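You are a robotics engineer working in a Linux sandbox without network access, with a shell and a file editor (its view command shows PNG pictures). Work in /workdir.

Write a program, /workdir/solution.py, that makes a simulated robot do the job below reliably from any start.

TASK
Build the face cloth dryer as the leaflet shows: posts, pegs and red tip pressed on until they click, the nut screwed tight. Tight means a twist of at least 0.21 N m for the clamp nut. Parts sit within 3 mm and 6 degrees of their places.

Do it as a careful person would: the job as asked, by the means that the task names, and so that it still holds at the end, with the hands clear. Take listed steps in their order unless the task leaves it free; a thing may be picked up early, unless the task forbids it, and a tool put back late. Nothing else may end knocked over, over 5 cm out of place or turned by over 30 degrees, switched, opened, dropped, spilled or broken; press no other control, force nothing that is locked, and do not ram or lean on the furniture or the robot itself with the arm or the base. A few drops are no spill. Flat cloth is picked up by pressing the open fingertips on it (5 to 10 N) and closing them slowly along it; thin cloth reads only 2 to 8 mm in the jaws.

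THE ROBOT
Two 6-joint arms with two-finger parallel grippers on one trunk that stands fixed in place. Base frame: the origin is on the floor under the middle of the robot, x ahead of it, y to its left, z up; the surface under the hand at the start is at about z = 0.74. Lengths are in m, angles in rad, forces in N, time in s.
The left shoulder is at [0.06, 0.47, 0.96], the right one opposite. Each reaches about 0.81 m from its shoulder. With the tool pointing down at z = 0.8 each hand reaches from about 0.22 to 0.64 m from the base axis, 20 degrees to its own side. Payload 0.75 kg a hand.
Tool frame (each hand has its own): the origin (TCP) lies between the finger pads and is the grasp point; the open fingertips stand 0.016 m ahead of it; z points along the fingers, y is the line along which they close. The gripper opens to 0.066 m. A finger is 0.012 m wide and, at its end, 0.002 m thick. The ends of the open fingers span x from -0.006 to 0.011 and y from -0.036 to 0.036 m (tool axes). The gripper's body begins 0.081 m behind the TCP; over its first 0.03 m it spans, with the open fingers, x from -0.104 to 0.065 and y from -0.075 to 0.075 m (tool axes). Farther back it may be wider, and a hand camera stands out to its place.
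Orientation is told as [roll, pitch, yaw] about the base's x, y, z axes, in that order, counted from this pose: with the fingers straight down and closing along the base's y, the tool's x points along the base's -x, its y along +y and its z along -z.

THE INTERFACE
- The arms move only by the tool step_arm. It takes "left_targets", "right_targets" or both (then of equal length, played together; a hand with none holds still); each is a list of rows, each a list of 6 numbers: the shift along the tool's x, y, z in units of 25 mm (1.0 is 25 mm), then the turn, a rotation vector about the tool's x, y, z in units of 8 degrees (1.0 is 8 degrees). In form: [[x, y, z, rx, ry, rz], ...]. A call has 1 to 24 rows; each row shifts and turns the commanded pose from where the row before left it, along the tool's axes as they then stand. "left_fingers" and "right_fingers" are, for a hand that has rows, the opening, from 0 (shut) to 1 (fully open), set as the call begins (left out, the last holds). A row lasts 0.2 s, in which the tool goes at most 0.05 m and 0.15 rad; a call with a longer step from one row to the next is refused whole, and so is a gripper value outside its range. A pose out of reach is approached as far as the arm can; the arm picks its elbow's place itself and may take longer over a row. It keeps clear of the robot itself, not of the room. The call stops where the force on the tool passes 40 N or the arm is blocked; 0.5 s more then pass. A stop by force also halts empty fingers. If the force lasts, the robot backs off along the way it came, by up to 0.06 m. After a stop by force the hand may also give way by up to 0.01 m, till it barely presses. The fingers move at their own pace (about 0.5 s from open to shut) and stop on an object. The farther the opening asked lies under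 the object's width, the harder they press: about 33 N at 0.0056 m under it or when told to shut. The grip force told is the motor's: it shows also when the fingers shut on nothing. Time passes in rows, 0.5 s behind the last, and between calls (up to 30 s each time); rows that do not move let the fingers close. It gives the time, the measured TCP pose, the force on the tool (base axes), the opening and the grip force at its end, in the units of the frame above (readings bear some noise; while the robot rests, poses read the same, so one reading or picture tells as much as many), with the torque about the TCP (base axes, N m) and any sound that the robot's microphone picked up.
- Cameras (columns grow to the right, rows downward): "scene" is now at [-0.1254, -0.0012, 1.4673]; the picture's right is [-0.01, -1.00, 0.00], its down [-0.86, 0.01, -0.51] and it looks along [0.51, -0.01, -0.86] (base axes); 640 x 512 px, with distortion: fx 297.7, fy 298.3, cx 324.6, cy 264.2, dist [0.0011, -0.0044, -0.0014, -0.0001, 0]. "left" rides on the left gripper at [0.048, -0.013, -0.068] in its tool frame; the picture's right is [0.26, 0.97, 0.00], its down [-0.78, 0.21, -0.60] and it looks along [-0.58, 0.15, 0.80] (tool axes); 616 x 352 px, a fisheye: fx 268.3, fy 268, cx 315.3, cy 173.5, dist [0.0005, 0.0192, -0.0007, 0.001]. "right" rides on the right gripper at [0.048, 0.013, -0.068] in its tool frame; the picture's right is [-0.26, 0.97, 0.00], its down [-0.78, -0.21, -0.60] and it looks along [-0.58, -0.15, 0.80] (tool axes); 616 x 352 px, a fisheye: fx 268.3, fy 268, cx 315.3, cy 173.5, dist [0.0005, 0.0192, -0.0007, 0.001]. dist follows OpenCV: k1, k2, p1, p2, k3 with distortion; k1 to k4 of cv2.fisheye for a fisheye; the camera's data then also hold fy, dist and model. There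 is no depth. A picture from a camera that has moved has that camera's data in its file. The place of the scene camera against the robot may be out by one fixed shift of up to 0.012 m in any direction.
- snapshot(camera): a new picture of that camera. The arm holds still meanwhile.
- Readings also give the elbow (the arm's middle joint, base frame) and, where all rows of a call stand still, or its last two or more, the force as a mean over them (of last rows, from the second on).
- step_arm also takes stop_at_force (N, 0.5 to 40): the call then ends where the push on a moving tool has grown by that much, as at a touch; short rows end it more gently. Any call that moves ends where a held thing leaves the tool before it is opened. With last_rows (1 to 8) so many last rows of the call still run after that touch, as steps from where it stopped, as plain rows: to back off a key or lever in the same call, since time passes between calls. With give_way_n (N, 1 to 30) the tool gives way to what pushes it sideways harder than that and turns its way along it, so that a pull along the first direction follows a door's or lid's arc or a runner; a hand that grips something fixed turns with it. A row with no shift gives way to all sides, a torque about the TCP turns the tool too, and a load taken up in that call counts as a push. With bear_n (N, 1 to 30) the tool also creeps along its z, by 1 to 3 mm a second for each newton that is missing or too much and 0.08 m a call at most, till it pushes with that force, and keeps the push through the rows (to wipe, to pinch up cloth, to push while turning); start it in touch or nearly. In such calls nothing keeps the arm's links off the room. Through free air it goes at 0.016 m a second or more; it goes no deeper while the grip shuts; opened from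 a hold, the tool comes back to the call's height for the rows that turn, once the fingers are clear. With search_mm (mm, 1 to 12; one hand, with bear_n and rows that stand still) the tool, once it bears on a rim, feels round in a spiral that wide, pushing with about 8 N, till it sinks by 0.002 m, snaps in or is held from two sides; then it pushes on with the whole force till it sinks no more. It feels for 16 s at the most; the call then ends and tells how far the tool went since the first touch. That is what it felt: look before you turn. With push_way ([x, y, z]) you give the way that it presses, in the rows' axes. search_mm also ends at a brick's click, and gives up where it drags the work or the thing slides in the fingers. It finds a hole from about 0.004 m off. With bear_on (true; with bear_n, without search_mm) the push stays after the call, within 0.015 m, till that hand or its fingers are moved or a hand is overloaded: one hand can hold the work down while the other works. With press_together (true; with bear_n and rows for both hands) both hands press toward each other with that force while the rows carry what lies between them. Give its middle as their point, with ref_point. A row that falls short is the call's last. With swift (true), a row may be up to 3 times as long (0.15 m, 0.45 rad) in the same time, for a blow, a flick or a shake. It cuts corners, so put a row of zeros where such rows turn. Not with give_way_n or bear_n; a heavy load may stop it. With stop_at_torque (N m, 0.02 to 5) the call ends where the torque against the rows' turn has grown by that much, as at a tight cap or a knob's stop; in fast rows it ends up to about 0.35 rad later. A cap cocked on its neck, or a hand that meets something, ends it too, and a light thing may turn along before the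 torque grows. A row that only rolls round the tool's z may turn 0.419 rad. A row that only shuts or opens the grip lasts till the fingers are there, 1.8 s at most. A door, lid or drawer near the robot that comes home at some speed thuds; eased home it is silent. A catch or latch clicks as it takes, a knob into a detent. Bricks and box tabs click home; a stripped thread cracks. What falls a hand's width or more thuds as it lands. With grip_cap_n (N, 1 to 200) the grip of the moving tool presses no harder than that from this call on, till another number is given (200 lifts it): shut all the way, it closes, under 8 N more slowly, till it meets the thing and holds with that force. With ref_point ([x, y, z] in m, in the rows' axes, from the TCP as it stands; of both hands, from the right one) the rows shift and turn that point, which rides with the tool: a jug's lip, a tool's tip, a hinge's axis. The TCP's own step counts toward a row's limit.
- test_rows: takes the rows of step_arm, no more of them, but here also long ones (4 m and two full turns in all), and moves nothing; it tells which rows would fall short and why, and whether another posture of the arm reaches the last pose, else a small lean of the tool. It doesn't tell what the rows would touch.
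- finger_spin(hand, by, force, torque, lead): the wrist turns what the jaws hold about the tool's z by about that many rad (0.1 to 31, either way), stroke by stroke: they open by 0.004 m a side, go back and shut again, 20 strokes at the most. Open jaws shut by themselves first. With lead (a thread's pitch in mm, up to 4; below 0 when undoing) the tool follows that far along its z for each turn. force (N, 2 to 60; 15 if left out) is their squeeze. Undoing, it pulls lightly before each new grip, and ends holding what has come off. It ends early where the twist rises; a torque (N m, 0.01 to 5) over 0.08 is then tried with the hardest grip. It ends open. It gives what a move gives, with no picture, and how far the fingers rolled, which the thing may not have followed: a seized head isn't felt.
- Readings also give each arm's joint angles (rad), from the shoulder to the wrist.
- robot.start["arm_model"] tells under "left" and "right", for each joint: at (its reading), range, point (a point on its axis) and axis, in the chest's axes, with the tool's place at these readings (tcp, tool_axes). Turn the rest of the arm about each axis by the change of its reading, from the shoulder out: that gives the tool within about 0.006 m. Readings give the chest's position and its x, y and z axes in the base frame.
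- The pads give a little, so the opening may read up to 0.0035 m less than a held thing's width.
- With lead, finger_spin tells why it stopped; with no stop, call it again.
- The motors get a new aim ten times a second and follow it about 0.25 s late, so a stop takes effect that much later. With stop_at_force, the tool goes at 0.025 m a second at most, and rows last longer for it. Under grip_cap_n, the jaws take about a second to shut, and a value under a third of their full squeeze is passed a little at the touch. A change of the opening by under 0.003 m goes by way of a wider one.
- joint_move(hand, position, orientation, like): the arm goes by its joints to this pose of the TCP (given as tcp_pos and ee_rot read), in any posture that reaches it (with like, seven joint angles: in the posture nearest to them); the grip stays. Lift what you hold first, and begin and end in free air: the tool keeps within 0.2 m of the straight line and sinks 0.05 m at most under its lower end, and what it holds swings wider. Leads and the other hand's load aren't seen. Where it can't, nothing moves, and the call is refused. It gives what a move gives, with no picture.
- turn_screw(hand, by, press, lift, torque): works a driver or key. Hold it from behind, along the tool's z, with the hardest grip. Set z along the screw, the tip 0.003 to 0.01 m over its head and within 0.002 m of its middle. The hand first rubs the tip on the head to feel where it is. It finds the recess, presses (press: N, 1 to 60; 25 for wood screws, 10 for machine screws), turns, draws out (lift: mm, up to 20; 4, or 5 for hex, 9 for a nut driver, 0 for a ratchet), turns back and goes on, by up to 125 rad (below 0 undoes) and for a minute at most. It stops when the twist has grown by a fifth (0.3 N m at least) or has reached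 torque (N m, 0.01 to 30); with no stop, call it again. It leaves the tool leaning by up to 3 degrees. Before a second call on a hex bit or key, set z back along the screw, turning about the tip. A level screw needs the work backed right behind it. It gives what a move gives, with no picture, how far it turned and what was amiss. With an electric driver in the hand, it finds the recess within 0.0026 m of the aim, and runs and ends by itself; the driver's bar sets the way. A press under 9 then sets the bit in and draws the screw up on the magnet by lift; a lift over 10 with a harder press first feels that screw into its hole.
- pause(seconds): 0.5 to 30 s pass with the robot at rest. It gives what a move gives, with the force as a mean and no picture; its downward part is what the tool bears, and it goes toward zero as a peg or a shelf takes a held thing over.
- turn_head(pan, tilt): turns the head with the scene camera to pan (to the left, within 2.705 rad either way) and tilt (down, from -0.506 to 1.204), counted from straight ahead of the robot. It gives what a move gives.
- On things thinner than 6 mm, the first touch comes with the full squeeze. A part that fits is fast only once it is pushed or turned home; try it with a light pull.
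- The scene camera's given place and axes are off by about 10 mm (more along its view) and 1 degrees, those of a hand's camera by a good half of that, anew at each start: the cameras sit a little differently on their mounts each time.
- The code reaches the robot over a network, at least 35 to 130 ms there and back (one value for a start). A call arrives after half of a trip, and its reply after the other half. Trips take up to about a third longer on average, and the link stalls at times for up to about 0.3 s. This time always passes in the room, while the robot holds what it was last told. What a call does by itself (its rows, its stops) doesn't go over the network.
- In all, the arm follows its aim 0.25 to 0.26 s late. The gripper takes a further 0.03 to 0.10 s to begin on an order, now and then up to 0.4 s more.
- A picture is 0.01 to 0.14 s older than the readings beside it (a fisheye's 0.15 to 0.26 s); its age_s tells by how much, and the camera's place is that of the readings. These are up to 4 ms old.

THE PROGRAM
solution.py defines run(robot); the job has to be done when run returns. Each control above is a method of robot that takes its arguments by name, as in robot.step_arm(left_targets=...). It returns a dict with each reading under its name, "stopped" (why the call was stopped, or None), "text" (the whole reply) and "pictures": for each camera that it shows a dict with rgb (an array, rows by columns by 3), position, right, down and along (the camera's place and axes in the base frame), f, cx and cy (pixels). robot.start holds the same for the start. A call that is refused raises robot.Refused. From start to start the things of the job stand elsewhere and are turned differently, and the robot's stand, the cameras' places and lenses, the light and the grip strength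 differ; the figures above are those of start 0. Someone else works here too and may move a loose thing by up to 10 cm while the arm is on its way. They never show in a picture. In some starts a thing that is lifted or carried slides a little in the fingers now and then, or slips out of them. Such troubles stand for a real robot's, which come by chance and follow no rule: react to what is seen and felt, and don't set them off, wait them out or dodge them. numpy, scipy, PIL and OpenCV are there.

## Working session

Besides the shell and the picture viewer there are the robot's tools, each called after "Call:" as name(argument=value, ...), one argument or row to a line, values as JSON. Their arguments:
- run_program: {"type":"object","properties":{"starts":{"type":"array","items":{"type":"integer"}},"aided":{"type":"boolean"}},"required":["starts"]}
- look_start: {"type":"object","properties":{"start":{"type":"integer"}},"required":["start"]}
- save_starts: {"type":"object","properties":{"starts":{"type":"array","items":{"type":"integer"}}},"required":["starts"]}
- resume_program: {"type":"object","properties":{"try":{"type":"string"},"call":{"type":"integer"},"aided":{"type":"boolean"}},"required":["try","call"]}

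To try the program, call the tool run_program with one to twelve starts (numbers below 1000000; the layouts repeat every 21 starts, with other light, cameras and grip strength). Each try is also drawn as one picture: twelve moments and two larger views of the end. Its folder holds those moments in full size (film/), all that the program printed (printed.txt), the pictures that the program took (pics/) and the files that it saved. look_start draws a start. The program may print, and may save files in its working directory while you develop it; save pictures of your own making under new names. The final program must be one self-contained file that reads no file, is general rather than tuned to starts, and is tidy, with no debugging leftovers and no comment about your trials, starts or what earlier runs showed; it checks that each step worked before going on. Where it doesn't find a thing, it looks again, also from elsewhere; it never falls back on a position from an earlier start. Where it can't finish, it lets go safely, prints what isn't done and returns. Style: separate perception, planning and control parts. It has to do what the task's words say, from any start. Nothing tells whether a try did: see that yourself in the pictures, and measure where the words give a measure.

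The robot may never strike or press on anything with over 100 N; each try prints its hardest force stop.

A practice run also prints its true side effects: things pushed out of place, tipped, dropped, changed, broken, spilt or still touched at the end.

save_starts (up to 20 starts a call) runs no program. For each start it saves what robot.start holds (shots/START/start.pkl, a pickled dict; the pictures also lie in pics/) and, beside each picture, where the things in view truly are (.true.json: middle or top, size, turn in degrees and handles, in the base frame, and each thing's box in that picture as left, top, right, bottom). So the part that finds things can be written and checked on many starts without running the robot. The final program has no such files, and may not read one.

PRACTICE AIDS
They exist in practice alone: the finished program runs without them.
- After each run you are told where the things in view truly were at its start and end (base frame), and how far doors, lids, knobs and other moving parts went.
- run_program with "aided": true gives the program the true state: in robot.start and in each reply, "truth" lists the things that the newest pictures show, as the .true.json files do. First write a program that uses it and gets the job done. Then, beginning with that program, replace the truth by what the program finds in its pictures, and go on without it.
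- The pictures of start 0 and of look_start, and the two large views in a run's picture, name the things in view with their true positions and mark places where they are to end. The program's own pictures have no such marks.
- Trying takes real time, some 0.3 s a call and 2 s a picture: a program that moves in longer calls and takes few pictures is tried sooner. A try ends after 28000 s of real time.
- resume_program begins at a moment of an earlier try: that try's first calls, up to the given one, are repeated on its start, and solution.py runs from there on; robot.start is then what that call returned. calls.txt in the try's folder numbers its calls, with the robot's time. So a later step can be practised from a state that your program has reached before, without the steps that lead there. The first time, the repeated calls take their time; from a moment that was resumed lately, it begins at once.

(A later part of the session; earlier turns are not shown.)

```bash
cd /workdir; cat src/d_*.py
```

```text
# ======================================================================
# Perception: cameras, pictures and the fitting of shapes to their edges
# ======================================================================

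class Rig:
    """Where a camera truly is. A hand's rig also knows the errors of its arm's readings.

    Its errors: six joint offsets, a shift of the base, and a twist of the camera on its mount.
    """

    HAND_SIGMA = np.r_[np.array([.5, .5, .5, 1., 1.5, 6.]) * DEG, [1 * MM] * 3, [6 * MM] * 3, [1 * DEG] * 3]
    HEAD_SIGMA = np.r_[[1e-7] * 9, [10 * MM] * 3, [1 * DEG] * 3]

    def __init__(self, mount, chain=None):
        self.chain, self.nominal_mount = chain, mount
        self.errors = np.zeros(15)
        self.sigma = self.HAND_SIGMA if chain else self.HEAD_SIGMA
        self.white = np.full(3, 150.0)

    @property
    def mount(self):
        return nudge(self.nominal_mount, self.errors[9:])

    def tool(self, joints_read):
        if not self.chain:
            return np.eye(4)
        return shift(*self.errors[6:9]) @ self.chain.tool(joints_read + self.errors[:6])

    def sensitivity(self, joints_read):
        """How the tool and the camera move with the errors: twists about the base's origin."""
        tool, camera = np.zeros((6, 15)), np.zeros((6, 15))
        T = self.tool(joints_read)
        if self.chain:
            tool[:, :6] = about_origin(T[:3, 3]) @ self.chain.jacobian(joints_read + self.errors[:6])
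            tool[:3, 6:9] = np.eye(3)
        camera[:, 9:] = about_origin((T @ self.mount)[:3, 3]) @ np.kron(np.eye(2), T[:3, :3])
        return tool, tool + camera


def about_origin(point):
    """The matrix that restates a twist about this point as a twist about the origin."""
    M = np.eye(6)
    M[:3, 3:] = np.cross(np.eye(3), point)
    return M


def camera_frame(data):
    u, _, v = np.linalg.svd(np.c_[data["right"], data["down"], data["along"]])
    return frame(u @ v, data["position"])


def ramp(x, zero, one):
    return np.clip((x - zero) / (one - zero), 0, 1)


class Picture:
    """A picture with its lens, its colours, and the parts of the robot that are in the way."""

    def __init__(self, data, rig, joints_read=None, opening=0.0, other_hands=()):
        self.rgb, self.rig, self.joints_read, self.opening = data["rgb"], rig, joints_read, opening
        self.focal = np.array([data["f"], data.get("fy", data["f"])])
        self.middle = np.array([data["cx"], data["cy"]])
        self.warp, self.fisheye = np.array(data["dist"]), data["model"] == "fisheye"
        self.size = np.array(self.rgb.shape[1::-1])
        self.other_hands = list(other_hands)
        self.jitter = np.zeros(6)
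        self.luma_chroma = cv2.cvtColor(self.rgb.astype(np.float32), cv2.COLOR_RGB2YCrCb)
        self.refresh()

    def refresh(self):
        """Redo what depends on the rig: the colour maps and the mask of the hand's own fingers."""
        self._colours = {}
        self.in_lens = np.ones(self.rgb.shape[:2], bool)
        if self.fisheye:
            lit = np.argwhere(cv2.blur(self.rgb.max(2), (3, 3)) > 30)[::7, ::-1]
            v, u = np.indices(self.in_lens.shape)
            reach = min(np.linalg.norm(lit - self.middle, axis=1).max(initial=0), 1.15 * self.focal[0]) - 6
            self.in_lens = np.hypot(u - self.middle[0], v - self.middle[1]) < reach
        self.in_lens[:3], self.in_lens[-3:], self.in_lens[:, :3], self.in_lens[:, -3:] = (False,) * 4
        self.clear = self.in_lens & ~self._fingers() if self.rig.chain else self.in_lens

    def _fingers(self):
        mask = np.zeros(self.rgb.shape[:2], np.uint8)
        for side in finger_frames(self.opening):
            for outline in FINGER_SKINS:
                seen = apply(inv(self.rig.mount) @ side, outline)
                pixels = self.pixels(seen[seen[:, 2] > 2 * MM])
                if len(pixels) > 2:
                    cv2.fillConvexPoly(mask, cv2.convexHull(pixels.round().astype(np.int32)), 1)
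        return cv2.dilate(mask, np.ones((7, 7), np.uint8)) > 0

    @property
    def tool(self):
        return nudge(self.rig.tool(self.joints_read), self.jitter)

    @property
    def pose(self):
        return self.tool @ self.rig.mount

    def pixels(self, points):
        """Where points given in the camera's frame show."""
        k = self.warp
        if self.fisheye:
            r = np.maximum(np.hypot(points[:, 0], points[:, 1]), 1e-9)
            angle = np.minimum(np.arctan2(r, points[:, 2]), 1.6)
            a2 = angle * angle
            flat = points[:, :2] * (angle * (1 + a2 * (k[0] + a2 * (k[1] + a2 * (k[2] + a2 * k[3])))) / r)[:, None]
        else:
            x = np.clip(points[:, :2] / np.maximum(points[:, 2:], 1e-6), -2, 2)
            r2, xy = (x * x).sum(1, keepdims=True), x[:, :1] * x[:, 1:]
            flat = x * (1 + r2 * (k[0] + r2 * (k[1] + r2 * k[4]))) + 2 * xy * k[2:4] + (r2 + 2 * x * x) * k[3:1:-1]
        return flat * self.focal + self.middle

    def project(self, points):
        return self.pixels(apply(inv(self.pose), points))

    def lookup(self, image, pixels):
        at = np.clip(pixels.round().astype(int), 0, self.size - 1)
        return image[at[..., 1], at[..., 0]]

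    def colour(self, name):
        """How surely each pixel has this colour, from 0 to 1, against the table's own shade."""
        if name not in self._colours:
            level = (cv2.GaussianBlur(self.rgb.astype(np.float32), (0, 0), 0.6) + 4) / self.rig.white.astype(np.float32)
            red, blue = np.log(level[..., 0] / level[..., 1]), np.log(level[..., 2] / level[..., 1])
            light, plain = level.mean(2), ramp(np.hypot(red, blue), 0.4, 0.25)
            self._colours[name] = {
                "teal": lambda: ramp(red, -0.15, -0.5) * ramp(blue, -0.7, -0.4) * ramp(level[..., 1], 0.08, 0.16),
                "yellow": lambda: ramp(blue + 1.5 * red, -0.15, -0.55) * ramp(red, -0.1, 0.05) * ramp(light, 0.1, 0.2),
                "red": lambda: ramp(red + 0.7 * np.minimum(blue, 0), 0.25, 0.6) * ramp(level[..., 0], 0.15, 0.3),
                "wood": lambda: ramp(red, 0.12, 0.28) * ramp(blue, -0.12, -0.3) * ramp(light, 0.08, 0.16),
                "white": lambda: ramp(red, 0.26, 0.18) * ramp(np.abs(blue), 0.35, 0.25) * np.maximum(
                    ramp(red, 0.02, 0.055) * ramp(light, 0.55, 0.72), ramp(light, 1.25, 1.4)),
                "dark": lambda: plain * ramp(light, 0.68, 0.52),
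                "table": lambda: ramp(np.hypot(2 * red, blue), 0.16, 0.08) * ramp(light, 0.5, 0.65) * ramp(light, 1.4, 1.2),
            }[name]().astype(np.float32)
        return self._colours[name]

    def profiles(self, image, pixels, normals, steps):
        """The image along each normal, at these steps from its pixel."""
        total = 0
        for aside in (-0.8, 0.0, 0.8):
            at = (pixels + aside * normals[:, ::-1] * [1, -1])[:, None] + normals[:, None] * steps[None, :, None]
            at = at.astype(np.float32)
            total = total + cv2.remap(image, at[..., 0], at[..., 1], cv2.INTER_LINEAR, borderMode=cv2.BORDER_REPLICATE)
        return total / 3

    def find_edges(self, pixels, normals, reach):
        """The distance along each normal to a clear edge near by, and its weight."""
        steps = np.arange(-reach - 1.5, reach + 1.51, 0.5)
        profile = self.profiles(self.luma_chroma, pixels, normals, steps)
        slope, steps = (profile[:, 3:] - profile[:, :-3]) / 1.5, (steps[3:] + steps[:-3]) / 2
        gain = 150 / self.rig.white.mean()
        strength = 10 * np.sqrt(gain * (slope ** 2 @ [1, 4, 4]) / (profile[:, 1:-2, 0] + 10))
        inner = strength[:, 1:-1]
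        peak = (inner >= strength[:, :-2]) & (inner > strength[:, 2:])
        score = np.where(peak, np.sqrt(inner) * np.exp(-0.5 * (steps[1:-1] / (0.7 * reach)) ** 2), 0)
        row, best = np.arange(len(pixels)), score.argmax(1) + 1
        a, b, c = (strength[row, best + i] for i in (-1, 0, 1))
        found = steps[best] + 0.5 * np.clip(0.5 * (a - c) / np.minimum(a - 2 * b + c, -1e-6), -1, 1)
        return found, np.where(score.max(1) > 0, ramp(b, 1.5, 6.5), 0)

    def find_border(self, pixels, normals, reach, inside, outside, known):
        """The distance along each outward normal to where one map gives way to another, and its weight."""
        steps = np.arange(-reach - 3.0, reach + 3.1)
        valid = self.lookup(known, pixels[:, None] + normals[:, None] * steps[None, :, None])
        within, beyond = (self.profiles(image, pixels, normals, steps) * valid for image in (inside, outside))
        within = (within[:, :-6] + within[:, 1:-5] + within[:, 2:-4]) / 3
        beyond = (beyond[:, 4:-2] + beyond[:, 5:-1] + beyond[:, 6:]) / 3
        steps, match = steps[3:-3], within * beyond
        row, best = np.arange(len(pixels)), (match * (1 - 0.5 * np.abs(steps) / reach)).argmax(1)
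        return steps[best], ramp(match[row, best], 0.15, 0.6)


class Body:
    """A thing with a shape, a colour and a pose in the base frame."""

    def __init__(self, name, shape, colour=None, pose=None):
        self.name, self.shape, self.colour, self.pose = name, shape, colour, pose

    def moved(self, pose):
        return Body(self.name, self.shape, self.colour, pose)

    @property
    def middle(self):
        return apply(self.pose, self.shape.middle)


class Edges:
    """The samples of a shape's edges that one picture can show."""

    def __init__(self, picture, shape, pose, blockers=(), outline_only=False, known=None):
        camera = picture.pose
        eye, to_camera = apply(inv(pose), camera[:3, 3]), inv(camera) @ pose
        points, outward, seen, outline = shape.edges_from(eye)
        keep = np.flatnonzero(seen & outline if outline_only else seen)
        local = apply(to_camera, points[keep])
        pixels, depth = picture.pixels(local), np.linalg.norm(local, axis=1)
        along = picture.pixels(local + 1e-4 * shape.tangent[keep] @ to_camera[:3, :3].T) - pixels
        out = picture.pixels(local + 1e-4 * outward[keep] @ to_camera[:3, :3].T) - pixels
        normals = unit(along[:, ::-1] * [1, -1])
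        normals *= np.sign((normals * out).sum(1, keepdims=True) + 1e-12)
        good = np.linalg.norm(along, axis=1) > 0.25e-4 * picture.focal[0] / depth
        self.facing = int(good.sum())
        good &= picture.lookup(picture.clear if known is None else known, pixels)
        if good.any():
            good[good] = ~shape.hides(points[keep[good]], eye)
        world = apply(pose, points[keep])
        for other in blockers:
            if good.any():
                back = inv(other.pose)
                good[good] = ~other.shape.hides(apply(back, world[good]), apply(back, camera[:3, 3]), 0.3 * MM)
        self.index, self.outline = keep[good], outline[keep[good]]
        self.points, self.pixels, self.normals = world[good], pixels[good], normals[good]
        moved = [picture.pixels(local[good] + 1e-5 * axis) for axis in camera[:3, :3]]
        self.gradient = np.stack([((m - self.pixels) * self.normals).sum(1) for m in moved], 1) / 1e-5

    def __len__(self):
        return len(self.points)

    def response(self, pivot):
        """How far each sample moves along its normal, in pixels, for a twist about the pivot."""
        return np.c_[self.gradient, np.cross(self.points - pivot, self.gradient)]


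def in_the_way(picture, body, others):
    """Those of the other bodies that may hide some of this one."""
    eye = picture.pose[:3, 3]
    sight = body.middle - eye
    found = []
    for other in list(others) + picture.other_hands:
        if other is not body and other.pose is not None:
            share = np.clip((other.middle - eye) @ sight / (sight @ sight), 0, 1)
            if np.linalg.norm(other.middle - eye - share * sight) < other.shape.radius + share * body.shape.radius:
                found.append(other)
    return found


def spread(millimetres, degrees, axes=np.eye(3)):
    """The covariance of a twist, from its spreads along and about these axes."""
    both = np.kron(np.eye(2), axes)
    sigma = np.r_[np.broadcast_to(millimetres, 3) * MM, np.broadcast_to(degrees, 3) * DEG]
    return both @ np.diag(sigma ** 2) @ both.T


class Fit:
    """A joint least-squares fit of bodies, and if asked of the rigs, to the edges in some pictures.

    Each body comes with the covariance of its pose, about its middle. Each picture may be off its
    rig's prediction by a small jitter, but for the anchor, in whose frame the result is then exact.
    """

    JITTER = np.array([0.3 * MM] * 3 + [0.1 * DEG] * 3)
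    SAMPLES_WORTH = 60

    def __init__(self, pictures, doubts, others=(), rigs=(), anchor=None, steady=False, jitter=1):
        self.pictures, self.bodies, self.others, self.rigs = list(pictures), list(doubts), list(others), list(rigs)
        self.first_poses = [self._centred(body) for body in self.bodies]
        blocks = [np.linalg.inv(doubts[body]) for body in self.bodies]
        self.loose = [] if steady else [p for p in self.pictures if p is not anchor]
        blocks += [np.diag((jitter * self.JITTER) ** -2)] * len(self.loose)
        blocks += [np.diag(rig.sigma ** -2) for rig in self.rigs]
        ends = np.cumsum([len(block) for block in blocks])
        self.columns = {id(thing): np.arange(end - len(block), end)
                        for thing, block, end in zip(self.bodies + self.loose + self.rigs, blocks, ends)}
        self.prior = block_diag(*blocks)
        self.information = self.prior

    @staticmethod
    def _centred(body):
        return frame(body.pose[:3, :3], body.middle)

    def _measure(self, picture, shape, pose, colour, reach, blockers, known=None):
        edges = Edges(picture, shape, pose, blockers, outline_only=colour is not None, known=known)
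        if len(edges) < 6:
            return None
        if colour is None:
            found, weight = picture.find_edges(edges.pixels, edges.normals, reach)
        else:
            inside = picture.colour(colour)
            outside = picture.colour("table") if colour == "wood" else 1 - inside
            found, weight = picture.find_border(edges.pixels, edges.normals, reach, inside, outside,
                                                picture.clear if known is None else known)
        return edges, found, weight * min(1.0, self.SAMPLES_WORTH / len(edges))

    def _terms(self, reach, by_colour):
        """Per picture and body: the unknowns concerned, their effects, the offsets found, their weights."""
        for picture in self.pictures:
            rig_moves = picture.rig.sensitivity(picture.joints_read) if picture.rig in self.rigs else None
            for body in self.bodies:
                if by_colour and body.colour is None:
                    continue
                blockers = in_the_way(picture, body, self.bodies + self.others)
                seen = self._measure(picture, body.shape, body.pose, body.colour if by_colour else None, reach, blockers)
                if seen:
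                    edges, found, weight = seen
                    columns, effects = [self.columns[id(body)]], [edges.response(body.middle)]
                    if picture in self.loose:
                        columns.append(self.columns[id(picture)])
                        effects.append(-edges.response(picture.tool[:3, 3]))
                    if rig_moves:
                        columns.append(self.columns[id(picture.rig)])
                        effects.append(-edges.response(np.zeros(3)) @ rig_moves[1])
                    yield np.concatenate(columns), np.hstack(effects), found, weight
            if rig_moves and picture.rig.chain:
                yield from self._finger_terms(picture, rig_moves, reach, by_colour)

    def _finger_terms(self, picture, rig_moves, reach, by_colour):
        for side in finger_frames(picture.opening):
            seen = self._measure(picture, FINGER, picture.tool @ side, "dark" if by_colour else None,
                                 reach, (), picture.in_lens)
            if seen:
                edges, found, weight = seen
                effects = edges.response(np.zeros(3)) @ (rig_moves[0] - rig_moves[1])
                yield self.columns[id(picture.rig)], effects, found, weight / len(self.pictures)

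    def _step(self, reach, by_colour):
        terms = list(self._terms(reach, by_colour))
        drift = [offset(self._centred(body), first) for body, first in zip(self.bodies, self.first_poses)]
        drift = np.concatenate(drift + [p.jitter for p in self.loose] + [rig.errors for rig in self.rigs])
        step = np.zeros(len(drift))
        for scale in reach * np.array([0.7, 0.4, 0.3, 0.3]):
            self.information, pull = self.prior.copy(), -self.prior @ drift
            for columns, effects, found, weight in terms:
                misfit = (found - effects @ step[columns]) / scale
                weighted = effects.T * (weight / (1 + misfit ** 2) ** 2 / max(0.35 * reach, 0.4) ** 2)
                self.information[np.ix_(columns, columns)] += weighted @ effects
                pull[columns] += weighted @ found
            step = np.linalg.solve(self.information, pull)
        for body in self.bodies:
            body.pose = nudge(self._centred(body), step[self.columns[id(body)]]) @ shift(*-body.shape.middle)
        for picture in self.loose:
            picture.jitter = picture.jitter + step[self.columns[id(picture)]]
        for rig in self.rigs:
            rig.errors = rig.errors + step[self.columns[id(rig)]]

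    def run(self, by_colour=(), by_edges=(3, 2, 1.5, 1.2)):
        """Steps with these reaches in pixels: first to the borders of colours, then to all edges."""
        for reach in by_colour:
            self._step(reach, True)
        for reach in by_edges:
            self._step(reach, False)
        return self

    def covariance(self, body):
        columns = self.columns[id(body)]
        return np.linalg.inv(self.information)[np.ix_(columns, columns)]


def support(pictures, body, others=()):
    """The share of a body's visible edges that the pictures confirm, and how many were visible."""
    confirmed = visible = 0
    for picture in pictures:
        edges = Edges(picture, body.shape, body.pose, in_the_way(picture, body, others))
        if len(edges):
            found, weight = picture.find_edges(edges.pixels, edges.normals, 1.5)
            weight = weight * (np.abs(found) < 0.8)
            if body.colour not in (None, "white", "wood"):
                within = picture.lookup(picture.colour(body.colour), edges.pixels - 2 * edges.normals)
                weight = weight * np.where(edges.outline, ramp(within, 0.1, 0.4), 1)
            confirmed, visible = confirmed + weight.sum(), visible + len(edges)
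    return confirmed / max(visible, 1), visible
```

```bash
cd /workdir; cat src/e_*.py src/f_*.py src/g_*.py
```

```text
# ======================================================================
# Perception: finding things in pictures
# ======================================================================

def grid(low, high, spacing):
    axes = [np.arange(a, b + spacing / 2, spacing) for a, b in zip(low, high)]
    return np.stack(np.meshgrid(*axes, indexing="ij"), -1)


def rotations(vectors):
    return Rotation.from_rotvec(vectors).as_matrix()


def balance_white(rig, pictures, table):
    """Set the rig's white to the shade of the bare table."""
    points = grid([0.3, -0.55, table], [0.8, 0.55, table], 8 * MM).reshape(-1, 3)
    shades = []
    for picture in pictures:
        pixels = picture.project(points)
        shades.append(picture.lookup(cv2.blur(picture.rgb, (5, 5)), pixels[picture.lookup(picture.clear, pixels)]) + 4.0)
    shades = np.vstack(shades)
    tint = np.log(shades[:, [0, 2]] / shades[:, 1:2])
    plain = (np.abs(tint - [-0.05, -0.1]) < [0.35, 0.25]).all(1)
    plain &= shades[:, 1] > 0.6 * np.percentile(shades[plain, 1], 80)
    plain &= np.abs(tint[:, 0] - np.percentile(tint[plain, 0], 30)) < 0.03
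    rig.white = np.median(shades[plain], 0)
    for picture in pictures:
        picture.refresh()


def covered(picture, bodies, grow=2):
    """The mask of all that these bodies take up in the picture."""
    mask = np.zeros(picture.clear.shape, np.uint8)
    to_camera = inv(picture.pose)
    for body in bodies:
        for skin in body.shape.coarse_skins:
            seen = apply(to_camera @ body.pose, skin)
            seen = seen[seen[:, 2] > 0.1 * np.linalg.norm(seen, axis=1)]
            if len(seen) > 2:
                cv2.fillConvexPoly(mask, cv2.convexHull(picture.pixels(seen).round().astype(np.int32)), 1)
    return cv2.dilate(mask, np.ones((2 * grow + 1,) * 2, np.uint8)) > 0


def find_boards(picture, table, size=(317 * MM, 266 * MM), cell=4 * MM):
    """Frames at the middles of the two wooden boards, the left one first; None if not both show."""
    peaks = []
    plane = grid([-0.45, -0.9, 0], [0.45, 0.9, 0], cell)[:, :, 0]
    inner, outer = (tuple(int((side + grown) / cell) | 1 for side in size[::-1]) for grown in (0, 0.04))
    for yaw in np.arange(-30, 31, 1.5) * DEG:
        points = apply(frame(rz(yaw), (0.55, 0, table + 8 * MM)), plane)
        pixels = picture.project(points.reshape(-1, 3)).reshape(*plane.shape[:2], 2)
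        gain = (picture.lookup(picture.colour("wood"), pixels) - picture.lookup(picture.colour("table"), pixels))
        gain = gain * picture.lookup(picture.clear, pixels)
        within, around = (cv2.boxFilter(gain, -1, box, normalize=False) for box in (inner, outer))
        score = within / np.prod(inner) - (around - within) / (np.prod(outer) - np.prod(inner))
        for _ in range(2):
            best = np.unravel_index(score.argmax(), score.shape)
            peaks.append((score[best], frame(rz(yaw), points[best])))
            score[:, max(best[1] - inner[0], 0):best[1] + inner[0]] = -1
    peaks.sort(key=lambda peak: -peak[0])
    second = next(peak for peak in peaks if np.linalg.norm((peak[1] - peaks[0][1])[:3, 3]) > size[1])
    return sorted([peaks[0][1], second[1]], key=lambda T: -T[1, 3]) if second[0] > 0.6 else None


def find_leaflet(picture, shape, table, rack):
    """The pose behind the rack at which the card's face best covers white, with bare table round it."""
    _, y1, z1 = shape.high
    slope = shape.corners[0][shape.corners[0][:, 2].argmax(), 0] / z1
    face = np.array([[z * slope, y, z] for z in np.linspace(0.01, z1 / 2, 5) for y in np.linspace(0.01 - y1, y1 - 0.01, 15)])
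    around = np.array([[-0.012, y, 0] for y in np.linspace(-y1, y1, 20)] +
                      [[x, side * (y1 + 0.03), 0] for x in np.linspace(0, 0.06, 5) for side in (1, -1)])
    white, places = picture.colour("white"), grid([0.3, -0.2, 0], [0.5, 0.08, 0], 6 * MM).reshape(-1, 3)
    places = places + [*rack[:2, 3], table]
    best = (0, None)
    for yaw in np.arange(-14, 15, 2) * DEG:
        share = [picture.lookup(white, picture.project((places[:, None] + probes @ rz(yaw).T).reshape(-1, 3)))
                 .reshape(len(places), -1).mean(1) for probes in (face, around)]
        score = share[0] - 0.5 * share[1]
        if score.max() > best[0]:
            best = (score.max(), frame(rz(yaw), places[score.argmax()]))
    return best[1]


def find_front_edge(pictures, table, rack):
    """A frame on the table's front edge, with its x pointing into the table."""
    plane = grid([rack[0, 3] - 0.18, -0.5, table], [rack[0, 3] + 0.02, 0.4, table], 2 * MM)[:, ::10, 0]
    shows, sees = np.zeros(plane.shape[:2]), np.full(plane.shape[:2], 1e-3)
    for picture in pictures:
        pixels = picture.project(plane.reshape(-1, 3)).reshape(*plane.shape[:2], 2)
        sees += picture.lookup(picture.clear, pixels)
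        shows += picture.lookup(picture.clear, pixels) * picture.lookup(picture.colour("table"), pixels)
    total = np.cumsum(shows / sees, 0)
    step = (total[16:] - 2 * total[8:-8] + total[:-16]) / 8 * (sees[:-16] > 0.5)
    x, y, _ = plane[step.argmax(0) + 8, np.arange(plane.shape[1])][step.max(0) > 0.5].T
    slope = theilslopes(x, y)[0]
    return frame(rz(-slope), (np.median(x - slope * y), 0, table))


class Finder:
    """Finds loose things of one shape and colour in a few pictures.

    The pictures vote on which cells of space hold the colour, poses are tried against these cells,
    and the best ones are fitted to the edges in the pictures, which confirm them or not.
    """

    CELL = 1.5 * MM

    def __init__(self, pictures, known, table, rng):
        self.pictures, self.known, self.table, self.rng = pictures, list(known), table, rng

    def _weights(self, picture, points, pixels):
        return picture.lookup(self._free[picture], pixels) * ramp(np.linalg.norm(points - picture.pose[:3, 3], axis=1), 0.75, 0.25)

    def _votes(self, colour, points, pictures):
        shows, sees = np.zeros(len(points)), np.zeros(len(points))
        for picture in pictures:
            pixels = picture.project(points)
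            weight = self._weights(picture, points, pixels)
            sees += weight
            shows += weight * picture.lookup(picture.colour(colour), pixels)
        return (shows / (sees + 0.15)) ** 2

    def _patches(self, colour, low, high):
        """Boxes on the table over which the colour shows, the largest first."""
        plane = grid([*low, 0], [*high, 0], 4 * MM)[:, :, 0]
        layers = [self._votes(colour, plane.reshape(-1, 3) + EZ * (self.table + height * MM), self.pictures)
                  for height in (6, 16, 28)]
        marked = (np.max(layers, 0).reshape(plane.shape[:2]) > 0.4).astype(np.uint8)
        count, labels = cv2.connectedComponents(cv2.dilate(marked, np.ones((5, 5), np.uint8)))
        patches = [plane[(labels == i) & (marked > 0)] for i in range(1, count)]
        return sorted((patch for patch in patches if len(patch) > 4), key=len, reverse=True)

    def _guesses(self, body, patch, upright):
        """The few distinct poses that best fill the patch's cells, with their scores."""
        shape, rng = body.shape, self.rng
        cell = max(self.CELL, shape.radius / 25)
        low = np.r_[patch.min(0)[:2] - 0.02, self.table - 0.015]
        cells = grid(low, np.r_[patch.max(0)[:2] + 0.02, self.table + 0.07], cell)
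        ground = patch + EZ * self.table
        pictures = sorted(self.pictures, key=lambda p: -self._weights(p, ground, p.project(ground)).sum())[:6]
        coarse = self._votes(body.colour, cells[::2, ::2, ::2].reshape(-1, 3), pictures) > 0.1
        near = binary_dilation(coarse.reshape(cells[::2, ::2, ::2].shape[:3]))
        near = near[np.ix_(*(np.arange(n) // 2 for n in cells.shape[:3]))]
        filled = np.zeros(near.shape)
        filled[near] = self._votes(body.colour, cells[near], pictures)
        filled[[0, -1]] = filled[:, [0, -1]] = filled[:, :, [0, -1]] = 0
        seeds = cells[(filled > 0.4) & (cells[..., 2] > self.table) & (cells[..., 2] < self.table + 0.05)]
        if len(seeds) < 5:
            return []
        inner, shell = shape.probes
        probes = np.vstack([inner, shell])
        worth = np.r_[np.full(len(inner), 1 / len(inner)), np.full(len(shell), -0.5 / len(shell))]

        def score(R, p):
            at = probes @ R.transpose(0, 2, 1) + p[:, None]
            index = np.clip(((at - low) / cell + 0.5).astype(int), 0, np.array(filled.shape) - 1)
            lowest = at[:, :len(inner), 2].min(1) - self.table
            astray = 0.15 * ramp(lowest, -1 * MM, -8 * MM) + 0.3 * ramp(lowest, 14 * MM, 35 * MM)
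            astray = astray + upright * ramp(R[:, 2, 2], 0.95, 0.8)
            return filled[index[..., 0], index[..., 1], index[..., 2]] @ worth - astray

        count = 4000 if upright else 30000
        rests = shape.rests[:1] if upright else shape.rests
        R = rotations(rng.uniform(-np.pi, np.pi, (count, 1)) * EZ) @ rests[rng.integers(len(rests), size=count)]
        R = rotations(rng.normal(size=(count, 3)) * rng.choice([0, 0.1, 0.3], (count, 1))) @ R
        p = seeds[rng.integers(len(seeds), size=count)] - (R @ inner[rng.integers(len(inner), size=count), :, None])[..., 0]
        scores = score(R, p)
        for keep, size in ((500, 5), (350, 4), (250, 3), (180, 2), (120, 1.5), (90, 1), (70, 0.7)):
            keep //= 4 if upright else 1
            best = np.argsort(-scores)[:keep]
            steps = rng.normal(size=(keep, 24, 6)) * size * MM * (rng.random((keep, 24, 6)) < 0.5)
            steps[:, 0] = 0
            turns = (steps[..., 3:] * shape.turn_scale).reshape(-1, 3)
            R, p = R[best].repeat(24, 0) @ rotations(turns), p[best].repeat(24, 0) + steps[..., :3].reshape(-1, 3)
            scores = score(R, p)
            winners = scores.reshape(keep, 24).argmax(1) + 24 * np.arange(keep)
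            R, p, scores = R[winners], p[winners], scores[winners]
        guesses = []
        for i in np.argsort(-scores):
            pose = frame(R[i], p[i]) @ shift(*-shape.middle)
            if scores[i] > max(0.3, scores.max() - 0.15) and all(shape.differs(pose, other) for _, other in guesses):
                guesses.append((scores[i], pose))
        return guesses[:3]

    def _confirmed(self, body, pose):
        """The guess fitted to the edges, and the share of these that the pictures confirm."""
        pictures = best_pictures(self.pictures, body.moved(pose), 4)
        results = []
        for change in body.shape.lookalikes:
            trial = body.moved(pose @ change)
            Fit(pictures, {trial: spread(4, 8)}, self.known, steady=True).run((5, 3), (2.5, 2, 1.5, 1.2))
            results.append((support(pictures, trial, self.known), trial.pose))
        (share, count), pose = max(results, key=lambda result: result[0][0])
        return share * min(1, count / 40), pose

    def find(self, bodies, low, high, upright=False, least=0.5):
        """Give poses to as many of these like bodies as show between two corners; return those."""
        waiting, found = list(bodies), []
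        self._free = {p: p.clear & ~covered(p, [b for b in self.known if b.colour != "wood"] + p.other_hands)
                      for p in self.pictures}
        weak = []
        patches = self._patches(bodies[0].colour, low, high)
        while patches and waiting:
            patch, body = patches.pop(0), waiting[0]
            if len(patch) * (4 * MM) ** 2 < 0.25 * body.shape.least_shadow:
                continue
            tried = [(*self._confirmed(body, pose), score) for score, pose in self._guesses(body, patch, upright)]
            if not tried:
                continue
            share, pose, _ = max(tried, key=lambda trial: trial[0] + 0.5 * trial[2])
            if share < least + 0.15:
                weak.append((share, pose))
                continue
            found.append(self._take(waiting, pose))
            rest = patch[body.shape.distance(apply(inv(pose), np.c_[patch[:, :2], np.full(len(patch), body.middle[2])])) > 6 * MM]
            if len(rest) > 4:
                patches.insert(0, rest)
        for share, pose in sorted(weak, key=lambda trial: -trial[0]):
            if waiting and share > least:
                found.append(self._take(waiting, pose))
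        return found

    def _take(self, waiting, pose):
        body = waiting.pop(0)
        body.pose = pose
        self.known.append(body)
        self._free = {p: free & ~covered(p, [body]) for p, free in self._free.items()}
        return body


def best_pictures(pictures, body, count):
    """The pictures that show most of the body, and largest."""
    points = apply(body.pose, body.shape.probes[0] + body.shape.middle)
    worth = [p.lookup(p.clear, p.project(points)).mean() ** 2 / np.linalg.norm(p.pose[:3, 3] - body.middle)
             for p in pictures]
    return [pictures[i] for i in np.argsort(worth)[::-1][:count] if worth[i] > 0]


# ======================================================================
# Planning: reach and clearance
# ======================================================================

class Cloud:
    """Balls that cover the skin of a rigid thing, in small groups for a quick first test."""

    def __init__(self, points, radii):
        groups = [np.arange(len(points))]
        while len(groups[0]) > 16:
            groups = [half for group in groups for half in
                      np.array_split(group[np.argsort(points[group, np.ptp(points[group], axis=0).argmax()])], 2)]
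        index = np.array([np.resize(group, len(groups[0])) for group in groups])
        self.points, self.radii = points[index], np.broadcast_to(radii, len(points))[index]
        self.centres = self.points.mean(1)
        self.bounds = (np.linalg.norm(self.points - self.centres[:, None], axis=2) + self.radii).max(1)

    def room(self, poses, obstacles, room):
        """The given room, or less where the obstacles come nearer. Deep overlaps are not told apart."""
        room = np.array(np.broadcast_to(room, len(poses)), float)
        if not len(poses):
            return room
        turns, places = poses[:, :3, :3].transpose(0, 2, 1), poses[:, None, :3, 3]
        centres = self.centres @ turns + places
        low, high = centres.min((0, 1)), centres.max((0, 1))
        for body in obstacles:
            shape, middle = body.shape, body.middle
            if np.maximum(low - middle, middle - high).max() > shape.radius + self.bounds.max() + room.max():
                continue
            back, live = inv(body.pose), np.flatnonzero(room > -4 * MM)
            local = apply(back, centres[live])
            gap = np.maximum(shape.low - local, local - shape.high).max(2) - self.bounds
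            i, group = np.nonzero(gap < room[live, None])
            near = shape.distance(local[i, group]) - self.bounds[group] < room[live[i]]
            i, group = live[i[near]], group[near]
            for part in range(0, len(i), 2000):
                k, g = i[part:part + 2000], group[part:part + 2000]
                points = apply(back, self.points[g] @ turns[k] + places[k]).reshape(-1, 3)
                np.minimum.at(room, k, (shape.distance(points).reshape(len(k), -1) - self.radii[g]).min(1))
        return room


def finger_cloud():
    fine, coarse = np.vstack(FINGER.skins(2.5 * MM)), np.vstack(FINGER.skins(7 * MM))
    points = np.vstack([fine[fine[:, 2] > -8 * MM], coarse[coarse[:, 2] <= -8 * MM]])
    return Cloud(points, 3 * MM * ramp(points[:, 2], 0, -50 * MM))


FINGER_CLOUD = finger_cloud()
PALM_CLOUD = Cloud(np.vstack(PALM.skins(16 * MM)), 8 * MM)
LINK_BALL = Cloud(np.zeros((1, 3)), 55 * MM)
FINGERTIP = np.array([3.3, 0, 16.6]) * MM
WIDE_OPEN = 66 * MM


def gripper_room(tools, openings, obstacles, most=10 * MM):
    """How near the obstacles come to a gripper at each of these tool frames."""
    aside = np.tile(np.eye(4), (len(tools), 1, 1))
    room = PALM_CLOUD.room(tools, obstacles, most)
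    for side in (1, -1):
        aside[:, 1, 1], aside[:, 1, 3] = side, side * np.asarray(openings) / 2
        room = FINGER_CLOUD.room(tools @ aside, obstacles, room)
    return room


def gripper_bodies(tool, opening):
    return [Body("palm", PALM, pose=tool)] + [Body("finger", FINGER, pose=tool @ side) for side in finger_frames(opening)]


class Hand:
    """One arm as the planner knows it. Its joint angles are always those that would be read."""

    SWEEP = np.array([0.55, 0.55, 0.42, 0.18, 0.22, 0.1])

    def __init__(self, name, rig, joints, opening):
        self.name, self.rig, self.joints, self.opening = name, rig, joints, opening
        self.shoulder = rig.chain.shoulder
        self.rest = np.array([0.15 * np.sign(self.shoulder[1]), -0.75, 1.9, 0.0, 1.3, 0.0])
        self.load = self.grip = self.width = self.other = None

    @property
    def tool(self):
        return self.rig.tool(self.joints)

    def tools(self, q):
        return shift(*self.rig.errors[6:9]) @ self.rig.chain.links(q + self.rig.errors[:6])[2]

    def nearest(self, tools, q):
        errors = self.rig.errors
        return self.rig.chain.nearest(shift(*-errors[6:9]) @ tools, q + errors[:6]) - errors[:6]

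    @staticmethod
    def strain(q):
        """How unfit postures are for fine work; infinite for those that the arm cannot take."""
        slack = np.minimum(q - Chain.LOW, Chain.HIGH - q).min(-1)
        bend, wrist = q[..., 2] - 0.2, np.abs(q[..., 4])
        motor_in = wrist - 1.65 - 0.55 * ramp(np.cos(q[..., 5]) * np.sign(q[..., 4]), -0.8, 0.1)
        cost = 0.5 * ramp(slack, 0.3, 0.05) + 0.8 * ramp(bend, 0.75, 0.2) ** 2 + 0.4 * ramp(wrist, 0.35, 0.05)
        cost = cost + 0.1 * np.abs(q[..., 3]) + 0.02 * np.abs(q[..., 5])
        return np.where((slack > 0.04) & (bend > 0.2) & (motor_in < 0), cost, np.inf)

    def postures(self, tools, *side_trips):
        """For each tool frame the best posture and its strain, if short straight moves reach its side trips."""
        errors = self.rig.errors
        both = wrap(self.rig.chain.solve(shift(*-errors[6:9]) @ tools) - errors[:6])
        costs = self.strain(both)
        for trip in side_trips:
            i, k = np.nonzero(np.isfinite(costs))
            there = self.nearest(trip[i], both[i, k])
            costs[i, k] += np.where(np.abs(there - both[i, k]).max(1) < 0.9, 0.2 * self.strain(there), np.inf)
        return both[np.arange(len(both)), costs.argmin(1)], costs.min(1)

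    def link_room(self, q, obstacles, room):
        elbow, wrist, _ = self.rig.chain.links(q)
        balls = [(self.shoulder + 2 * elbow) / 3] + [elbow + share * (wrist - elbow) for share in np.linspace(0, 1, 7)]
        poses = np.tile(np.eye(4), (len(balls) * len(elbow), 1, 1))
        poses[:, :3, 3] = np.vstack(balls)
        return LINK_BALL.room(poses, obstacles, np.tile(np.broadcast_to(room, len(elbow)), len(balls))).reshape(len(balls), -1).min(0)

    def room(self, q, obstacles, most=30 * MM):
        """How near the obstacles come to the arm, with what it holds, in each posture."""
        tools = self.tools(q)
        room = self.link_room(q, obstacles, gripper_room(tools, self.opening, obstacles, most))
        return self.load.kind.cloud.room(tools @ inv(self.grip), obstacles, room) if self.load else room

    def bodies(self, q=None):
        """The arm as a set of obstacles."""
        q = self.joints if q is None else q
        elbow, wrist, _ = (x[0] for x in self.rig.chain.links(q))
        links = [Body("link", LINK, pose=frame(turn_onto(EZ, b - a), a)) for a, b in ((self.shoulder, elbow), (elbow, wrist))]
        return links + gripper_bodies(self.rig.tool(q), self.opening)


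def find_path(hand, goal, obstacles, front_edge, rng, margin=20 * MM):
    """Postures after the present one, with straight free ways between them, that end at the goal; or None."""
    ends = np.array([hand.joints, goal])
    room_at_ends = hand.room(ends, obstacles)
    least_x = min(front_edge + 0.04, hand.tools(ends)[:, 0, 3].min() - 5 * MM) if hand.load else 0.15

    def free(q):
        away = np.linalg.norm((q[:, None] - ends) * hand.SWEEP, axis=2)
        needed = np.minimum(margin, (room_at_ends - 1.5 * MM + 0.12 * away).min(1))
        ok = (np.isfinite(hand.strain(q)) | (away.min(1) < 0.02)) & (hand.tools(q)[:, 0, 3] > least_x)
        ok[ok] = hand.room(q[ok], obstacles, margin + MM) > needed[ok]
        return ok

    def way_free(a, b):
        steps = int(np.abs(b - a) @ hand.SWEEP / (14 * MM)) + 2
        return free(np.linspace(a, b, steps)[2::5]).all() and free(np.linspace(a, b, steps)).all()

    if way_free(*ends):
        return [goal]
    lifts = [hand.nearest(shift(z=up) @ hand.tools(ends) @ shift(z=-back), ends)
             for up in (0, 0.04, 0.09, 0.16) for back in (0, 0.04, 0.09) if up or back]
    lifts += [ends + [0, -a, a * b, 0, a * c, 0] for a in (0.2, 0.45) for b, c in ((0, 1), (0.7, 0))]
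    nodes, known = np.vstack([ends] + [q[free(q)] for q in (np.nan_to_num(np.vstack(lifts), nan=9.0),)]), {}
    for attempt in range(6):
        share = rng.random((40 + 20 * attempt, 1))
        extra = ends[0] + share * (ends[1] - ends[0]) - [0, 0.25, 0, 0, 0, 0]
        extra = extra + rng.normal(size=extra.shape) * [0.2, 0.25, 0.25, 0.3, 0.4, 0.4] * (1 + 0.4 * attempt)
        nodes = np.vstack([nodes, extra[free(extra)]])
        steps = np.abs(nodes[:, None] - nodes)
        lengths = (steps * [1.7, 1.7, 1.3, 1, 1, 1]).max(2) + 0.5 * steps @ hand.SWEEP + 0.35
        for _ in range(60):
            for (a, b), ok in known.items():
                lengths[a, b] = lengths[b, a] = lengths[a, b] * ok
            before = dijkstra(lengths, indices=0, return_predecessors=True)[1]
            route = [1]
            while before[route[0]] >= 0:
                route.insert(0, before[route[0]])
            if route[0] != 0:
                break
            for a, b in zip(route, route[1:]):
                if (a, b) not in known:
                    known[a, b] = way_free(nodes[a], nodes[b])
                if not known[a, b]:
                    break
            else:
                return list(nodes[route[1:]])
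    return None


# ======================================================================
# Planning: the parts, how they are held and where they go
# ======================================================================

def pinch(centre, closing, width, tilts, depths, lever=0.0):
    """Grasps that close on a spot, with the tool tilted about the closing line from pointing down.

    Depths tell how far the fingertips reach past the spot, in mm. The lever tells, in mm, how far a
    push along the joint's axis passes the grip; it is None where the grip is unfit for joining.
    """
    down = -EZ if abs(closing[2]) < 0.5 else EX
    grasps = []
    for tilt, depth, flip in product(tilts, depths, (1, -1)):
        z, y = rot(np.multiply(closing, tilt * DEG)) @ down, np.multiply(closing, flip)
        pose = frame(np.c_[np.cross(y, z), y, z], np.multiply(centre, MM)) @ shift(*(EZ * depth * MM - FINGERTIP))
        flaw = np.inf if lever is None else lever / 30 + 0.25 * (1 + z[2])
        grasps.append((pose, width * MM, 0.5 * ramp(depth, 5, 0) ** 2, flaw))
    return grasps


def round_pinch(height, width, depths, turns=1):
    return [grasp for k in range(turns) for grasp in
            pinch((0, 0, height), rz(k * np.pi / 3 / turns) @ EY, width, (0, 10, 20, 30, 40, 50, 60), depths)]


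ALL_ROUND = range(0, 360, 15)


def arm_grasps():
    grasps = pinch((1, 0, 5), EY, 8.6, ALL_ROUND, (1, 3.5), lever=1)
    for x in (18, 32, 46, 60, 74, 84):
        grasps += pinch((x, 0, 5), EY, 8.6, ALL_ROUND, (1, 3.5), lever=None)
        grasps += pinch((x, 0, 5), EZ, 9.9, ALL_ROUND, (1, 3), lever=x if x < 40 else None)
    return grasps + pinch((0, 0, -8), EY, 9.6, ALL_ROUND, (1, 3.5), lever=None) + \
        pinch((0, 0, -9), EX, 11.1, ALL_ROUND, (1, 3.5), lever=None)


def peg_grasps():
    grasps = pinch((0, 0, 8), EY, 14.9, ALL_ROUND, (1, 4), lever=0) + pinch((7.6, 0, 8), EX, 30.3, ALL_ROUND, (1, 4), lever=3)
    for z, thick in ((-27, 9.8), (-16, 11)):
        grasps += pinch((16, 0, z), EX, thick, ALL_ROUND, (1, 4), lever=None)
        grasps += pinch((16, 0, z), EY, 10.4, ALL_ROUND, (1, 4), lever=None)
    return grasps + pinch((16, 0, 22), EX, 15, ALL_ROUND, (1, 4), lever=None)


def post_grasps(heights):
    return [grasp for z in heights for grasp in pinch((0, 0, z), EX, 19, range(0, 105, 15), (7,), lever=z / 15)]


class Kind:
    """A sort of part. It meets its counterpart at `entry` over its seat and is clear of it at `clear`."""

    GAP = 4.5 * MM

    def __init__(self, shape, colour, grasps, entry=0.0, clear=None, clicks=False, stands=True):
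        self.shape, self.colour, self.clicks, self.stands = shape, colour, clicks, stands
        self.entry, self.clear = entry * MM, (clear or entry) * MM
        self.cloud = Cloud(np.vstack(shape.skins(max(2.5 * MM, shape.radius / 14))), 0.0)
        poses, widths, weakness, flaws = (np.array(column) for column in zip(*grasps))
        itself = [Body("", shape, pose=np.eye(4))]
        fits = gripper_room(poses, widths + 2 * MM, itself) > -0.5 * MM
        for back in (0, 0.012, 0.03):
            fits &= gripper_room(poses @ shift(z=-back), widths + 2 * self.GAP, itself) > 2 * MM
        self.grips, self.widths, self.weakness, self.flaws = poses[fits], widths[fits], weakness[fits], flaws[fits]
        self.partners = {}

    def flaw_of(self, grip):
        """The flaw of the listed grip that is most like this one."""
        grips = (self.shape.copies[:, None] @ self.grips).reshape(-1, 4, 4)
        apart = np.linalg.norm(apply_each(grips, FINGERTIP) - apply(grip, FINGERTIP), axis=1) / 0.03
        return self.flaws[np.argmin(apart + np.linalg.norm(grips[:, :3, :3] - grip[:3, :3], axis=(1, 2))) % len(self.grips)]


class Part(Body):
    def __init__(self, name, kind):
        super().__init__(name, kind.shape, kind.colour)
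        self.kind = kind
        self.parent = self.seat = None
        self.failures = 0


def make_parts():
    """The parts by name."""
    kinds = {
        "foot": Kind(foot_shape(), "dark", round_pinch(24, 29.2, (8,), 4)),
        "dish": Kind(dish_shape(), "teal", round_pinch(13, 40.6, (2, 4.5)), 26),
        "short post": Kind(short_post_shape(), None, post_grasps((50, 75, 100)), 17, clicks=True, stands=False),
        "coupler": Kind(coupler_shape(), "teal", round_pinch(22, 26.8, (7,), 4), 15.5),
        "threaded post": Kind(threaded_post_shape(), None, post_grasps((40, 62, 84)), 17.5, clicks=True, stands=False),
        "hub": Kind(hub_shape(), "white", round_pinch(29, 28, (3, 6), 4), 32.5, 68),
        "arm": Kind(arm_shape(), "teal", arm_grasps(), 15.7, stands=False),
        "cover": Kind(cover_shape(), "white", round_pinch(10, 36.4, (2.5, 5)), 25, 38),
        "nut": Kind(nut_shape(), "dark", round_pinch(6.5, 31.4, (1.5, 4)), 22),
        "red tip": Kind(tip_shape(), "red", round_pinch(9, 17, (2, 5)), 10, clicks=True),
        "peg": Kind(peg_shape(), "yellow", peg_grasps(), 10.7, clicks=True, stands=False),
    }
    return {name: [Part(name, kind) for _ in range(6 if name in ("arm", "peg") else 1)] for name, kind in kinds.items()}


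# The leaflet's steps: each part, the part that it goes on, and its seats there.
STEPS = [
    ("dish", "foot", [shift(z=10 * MM)]),
    ("short post", "foot", [shift(z=19 * MM)]),
    ("coupler", "short post", [shift(z=117.5 * MM)]),
    ("threaded post", "coupler", [shift(z=20.5 * MM)]),
    ("hub", "threaded post", [shift(z=94 * MM)]),
    ("arm", "hub", [frame(rz(k * np.pi / 3)) @ shift(28.1 * MM, 0, 20 * MM) for k in range(6)]),
    ("cover", "threaded post", [shift(z=124 * MM)]),
    ("nut", "threaded post", [shift(z=140 * MM)]),
    ("red tip", "threaded post", [shift(z=152 * MM)]),
    ("peg", "arm", [shift(94.4 * MM, 0, 9.9 * MM)]),
]
```

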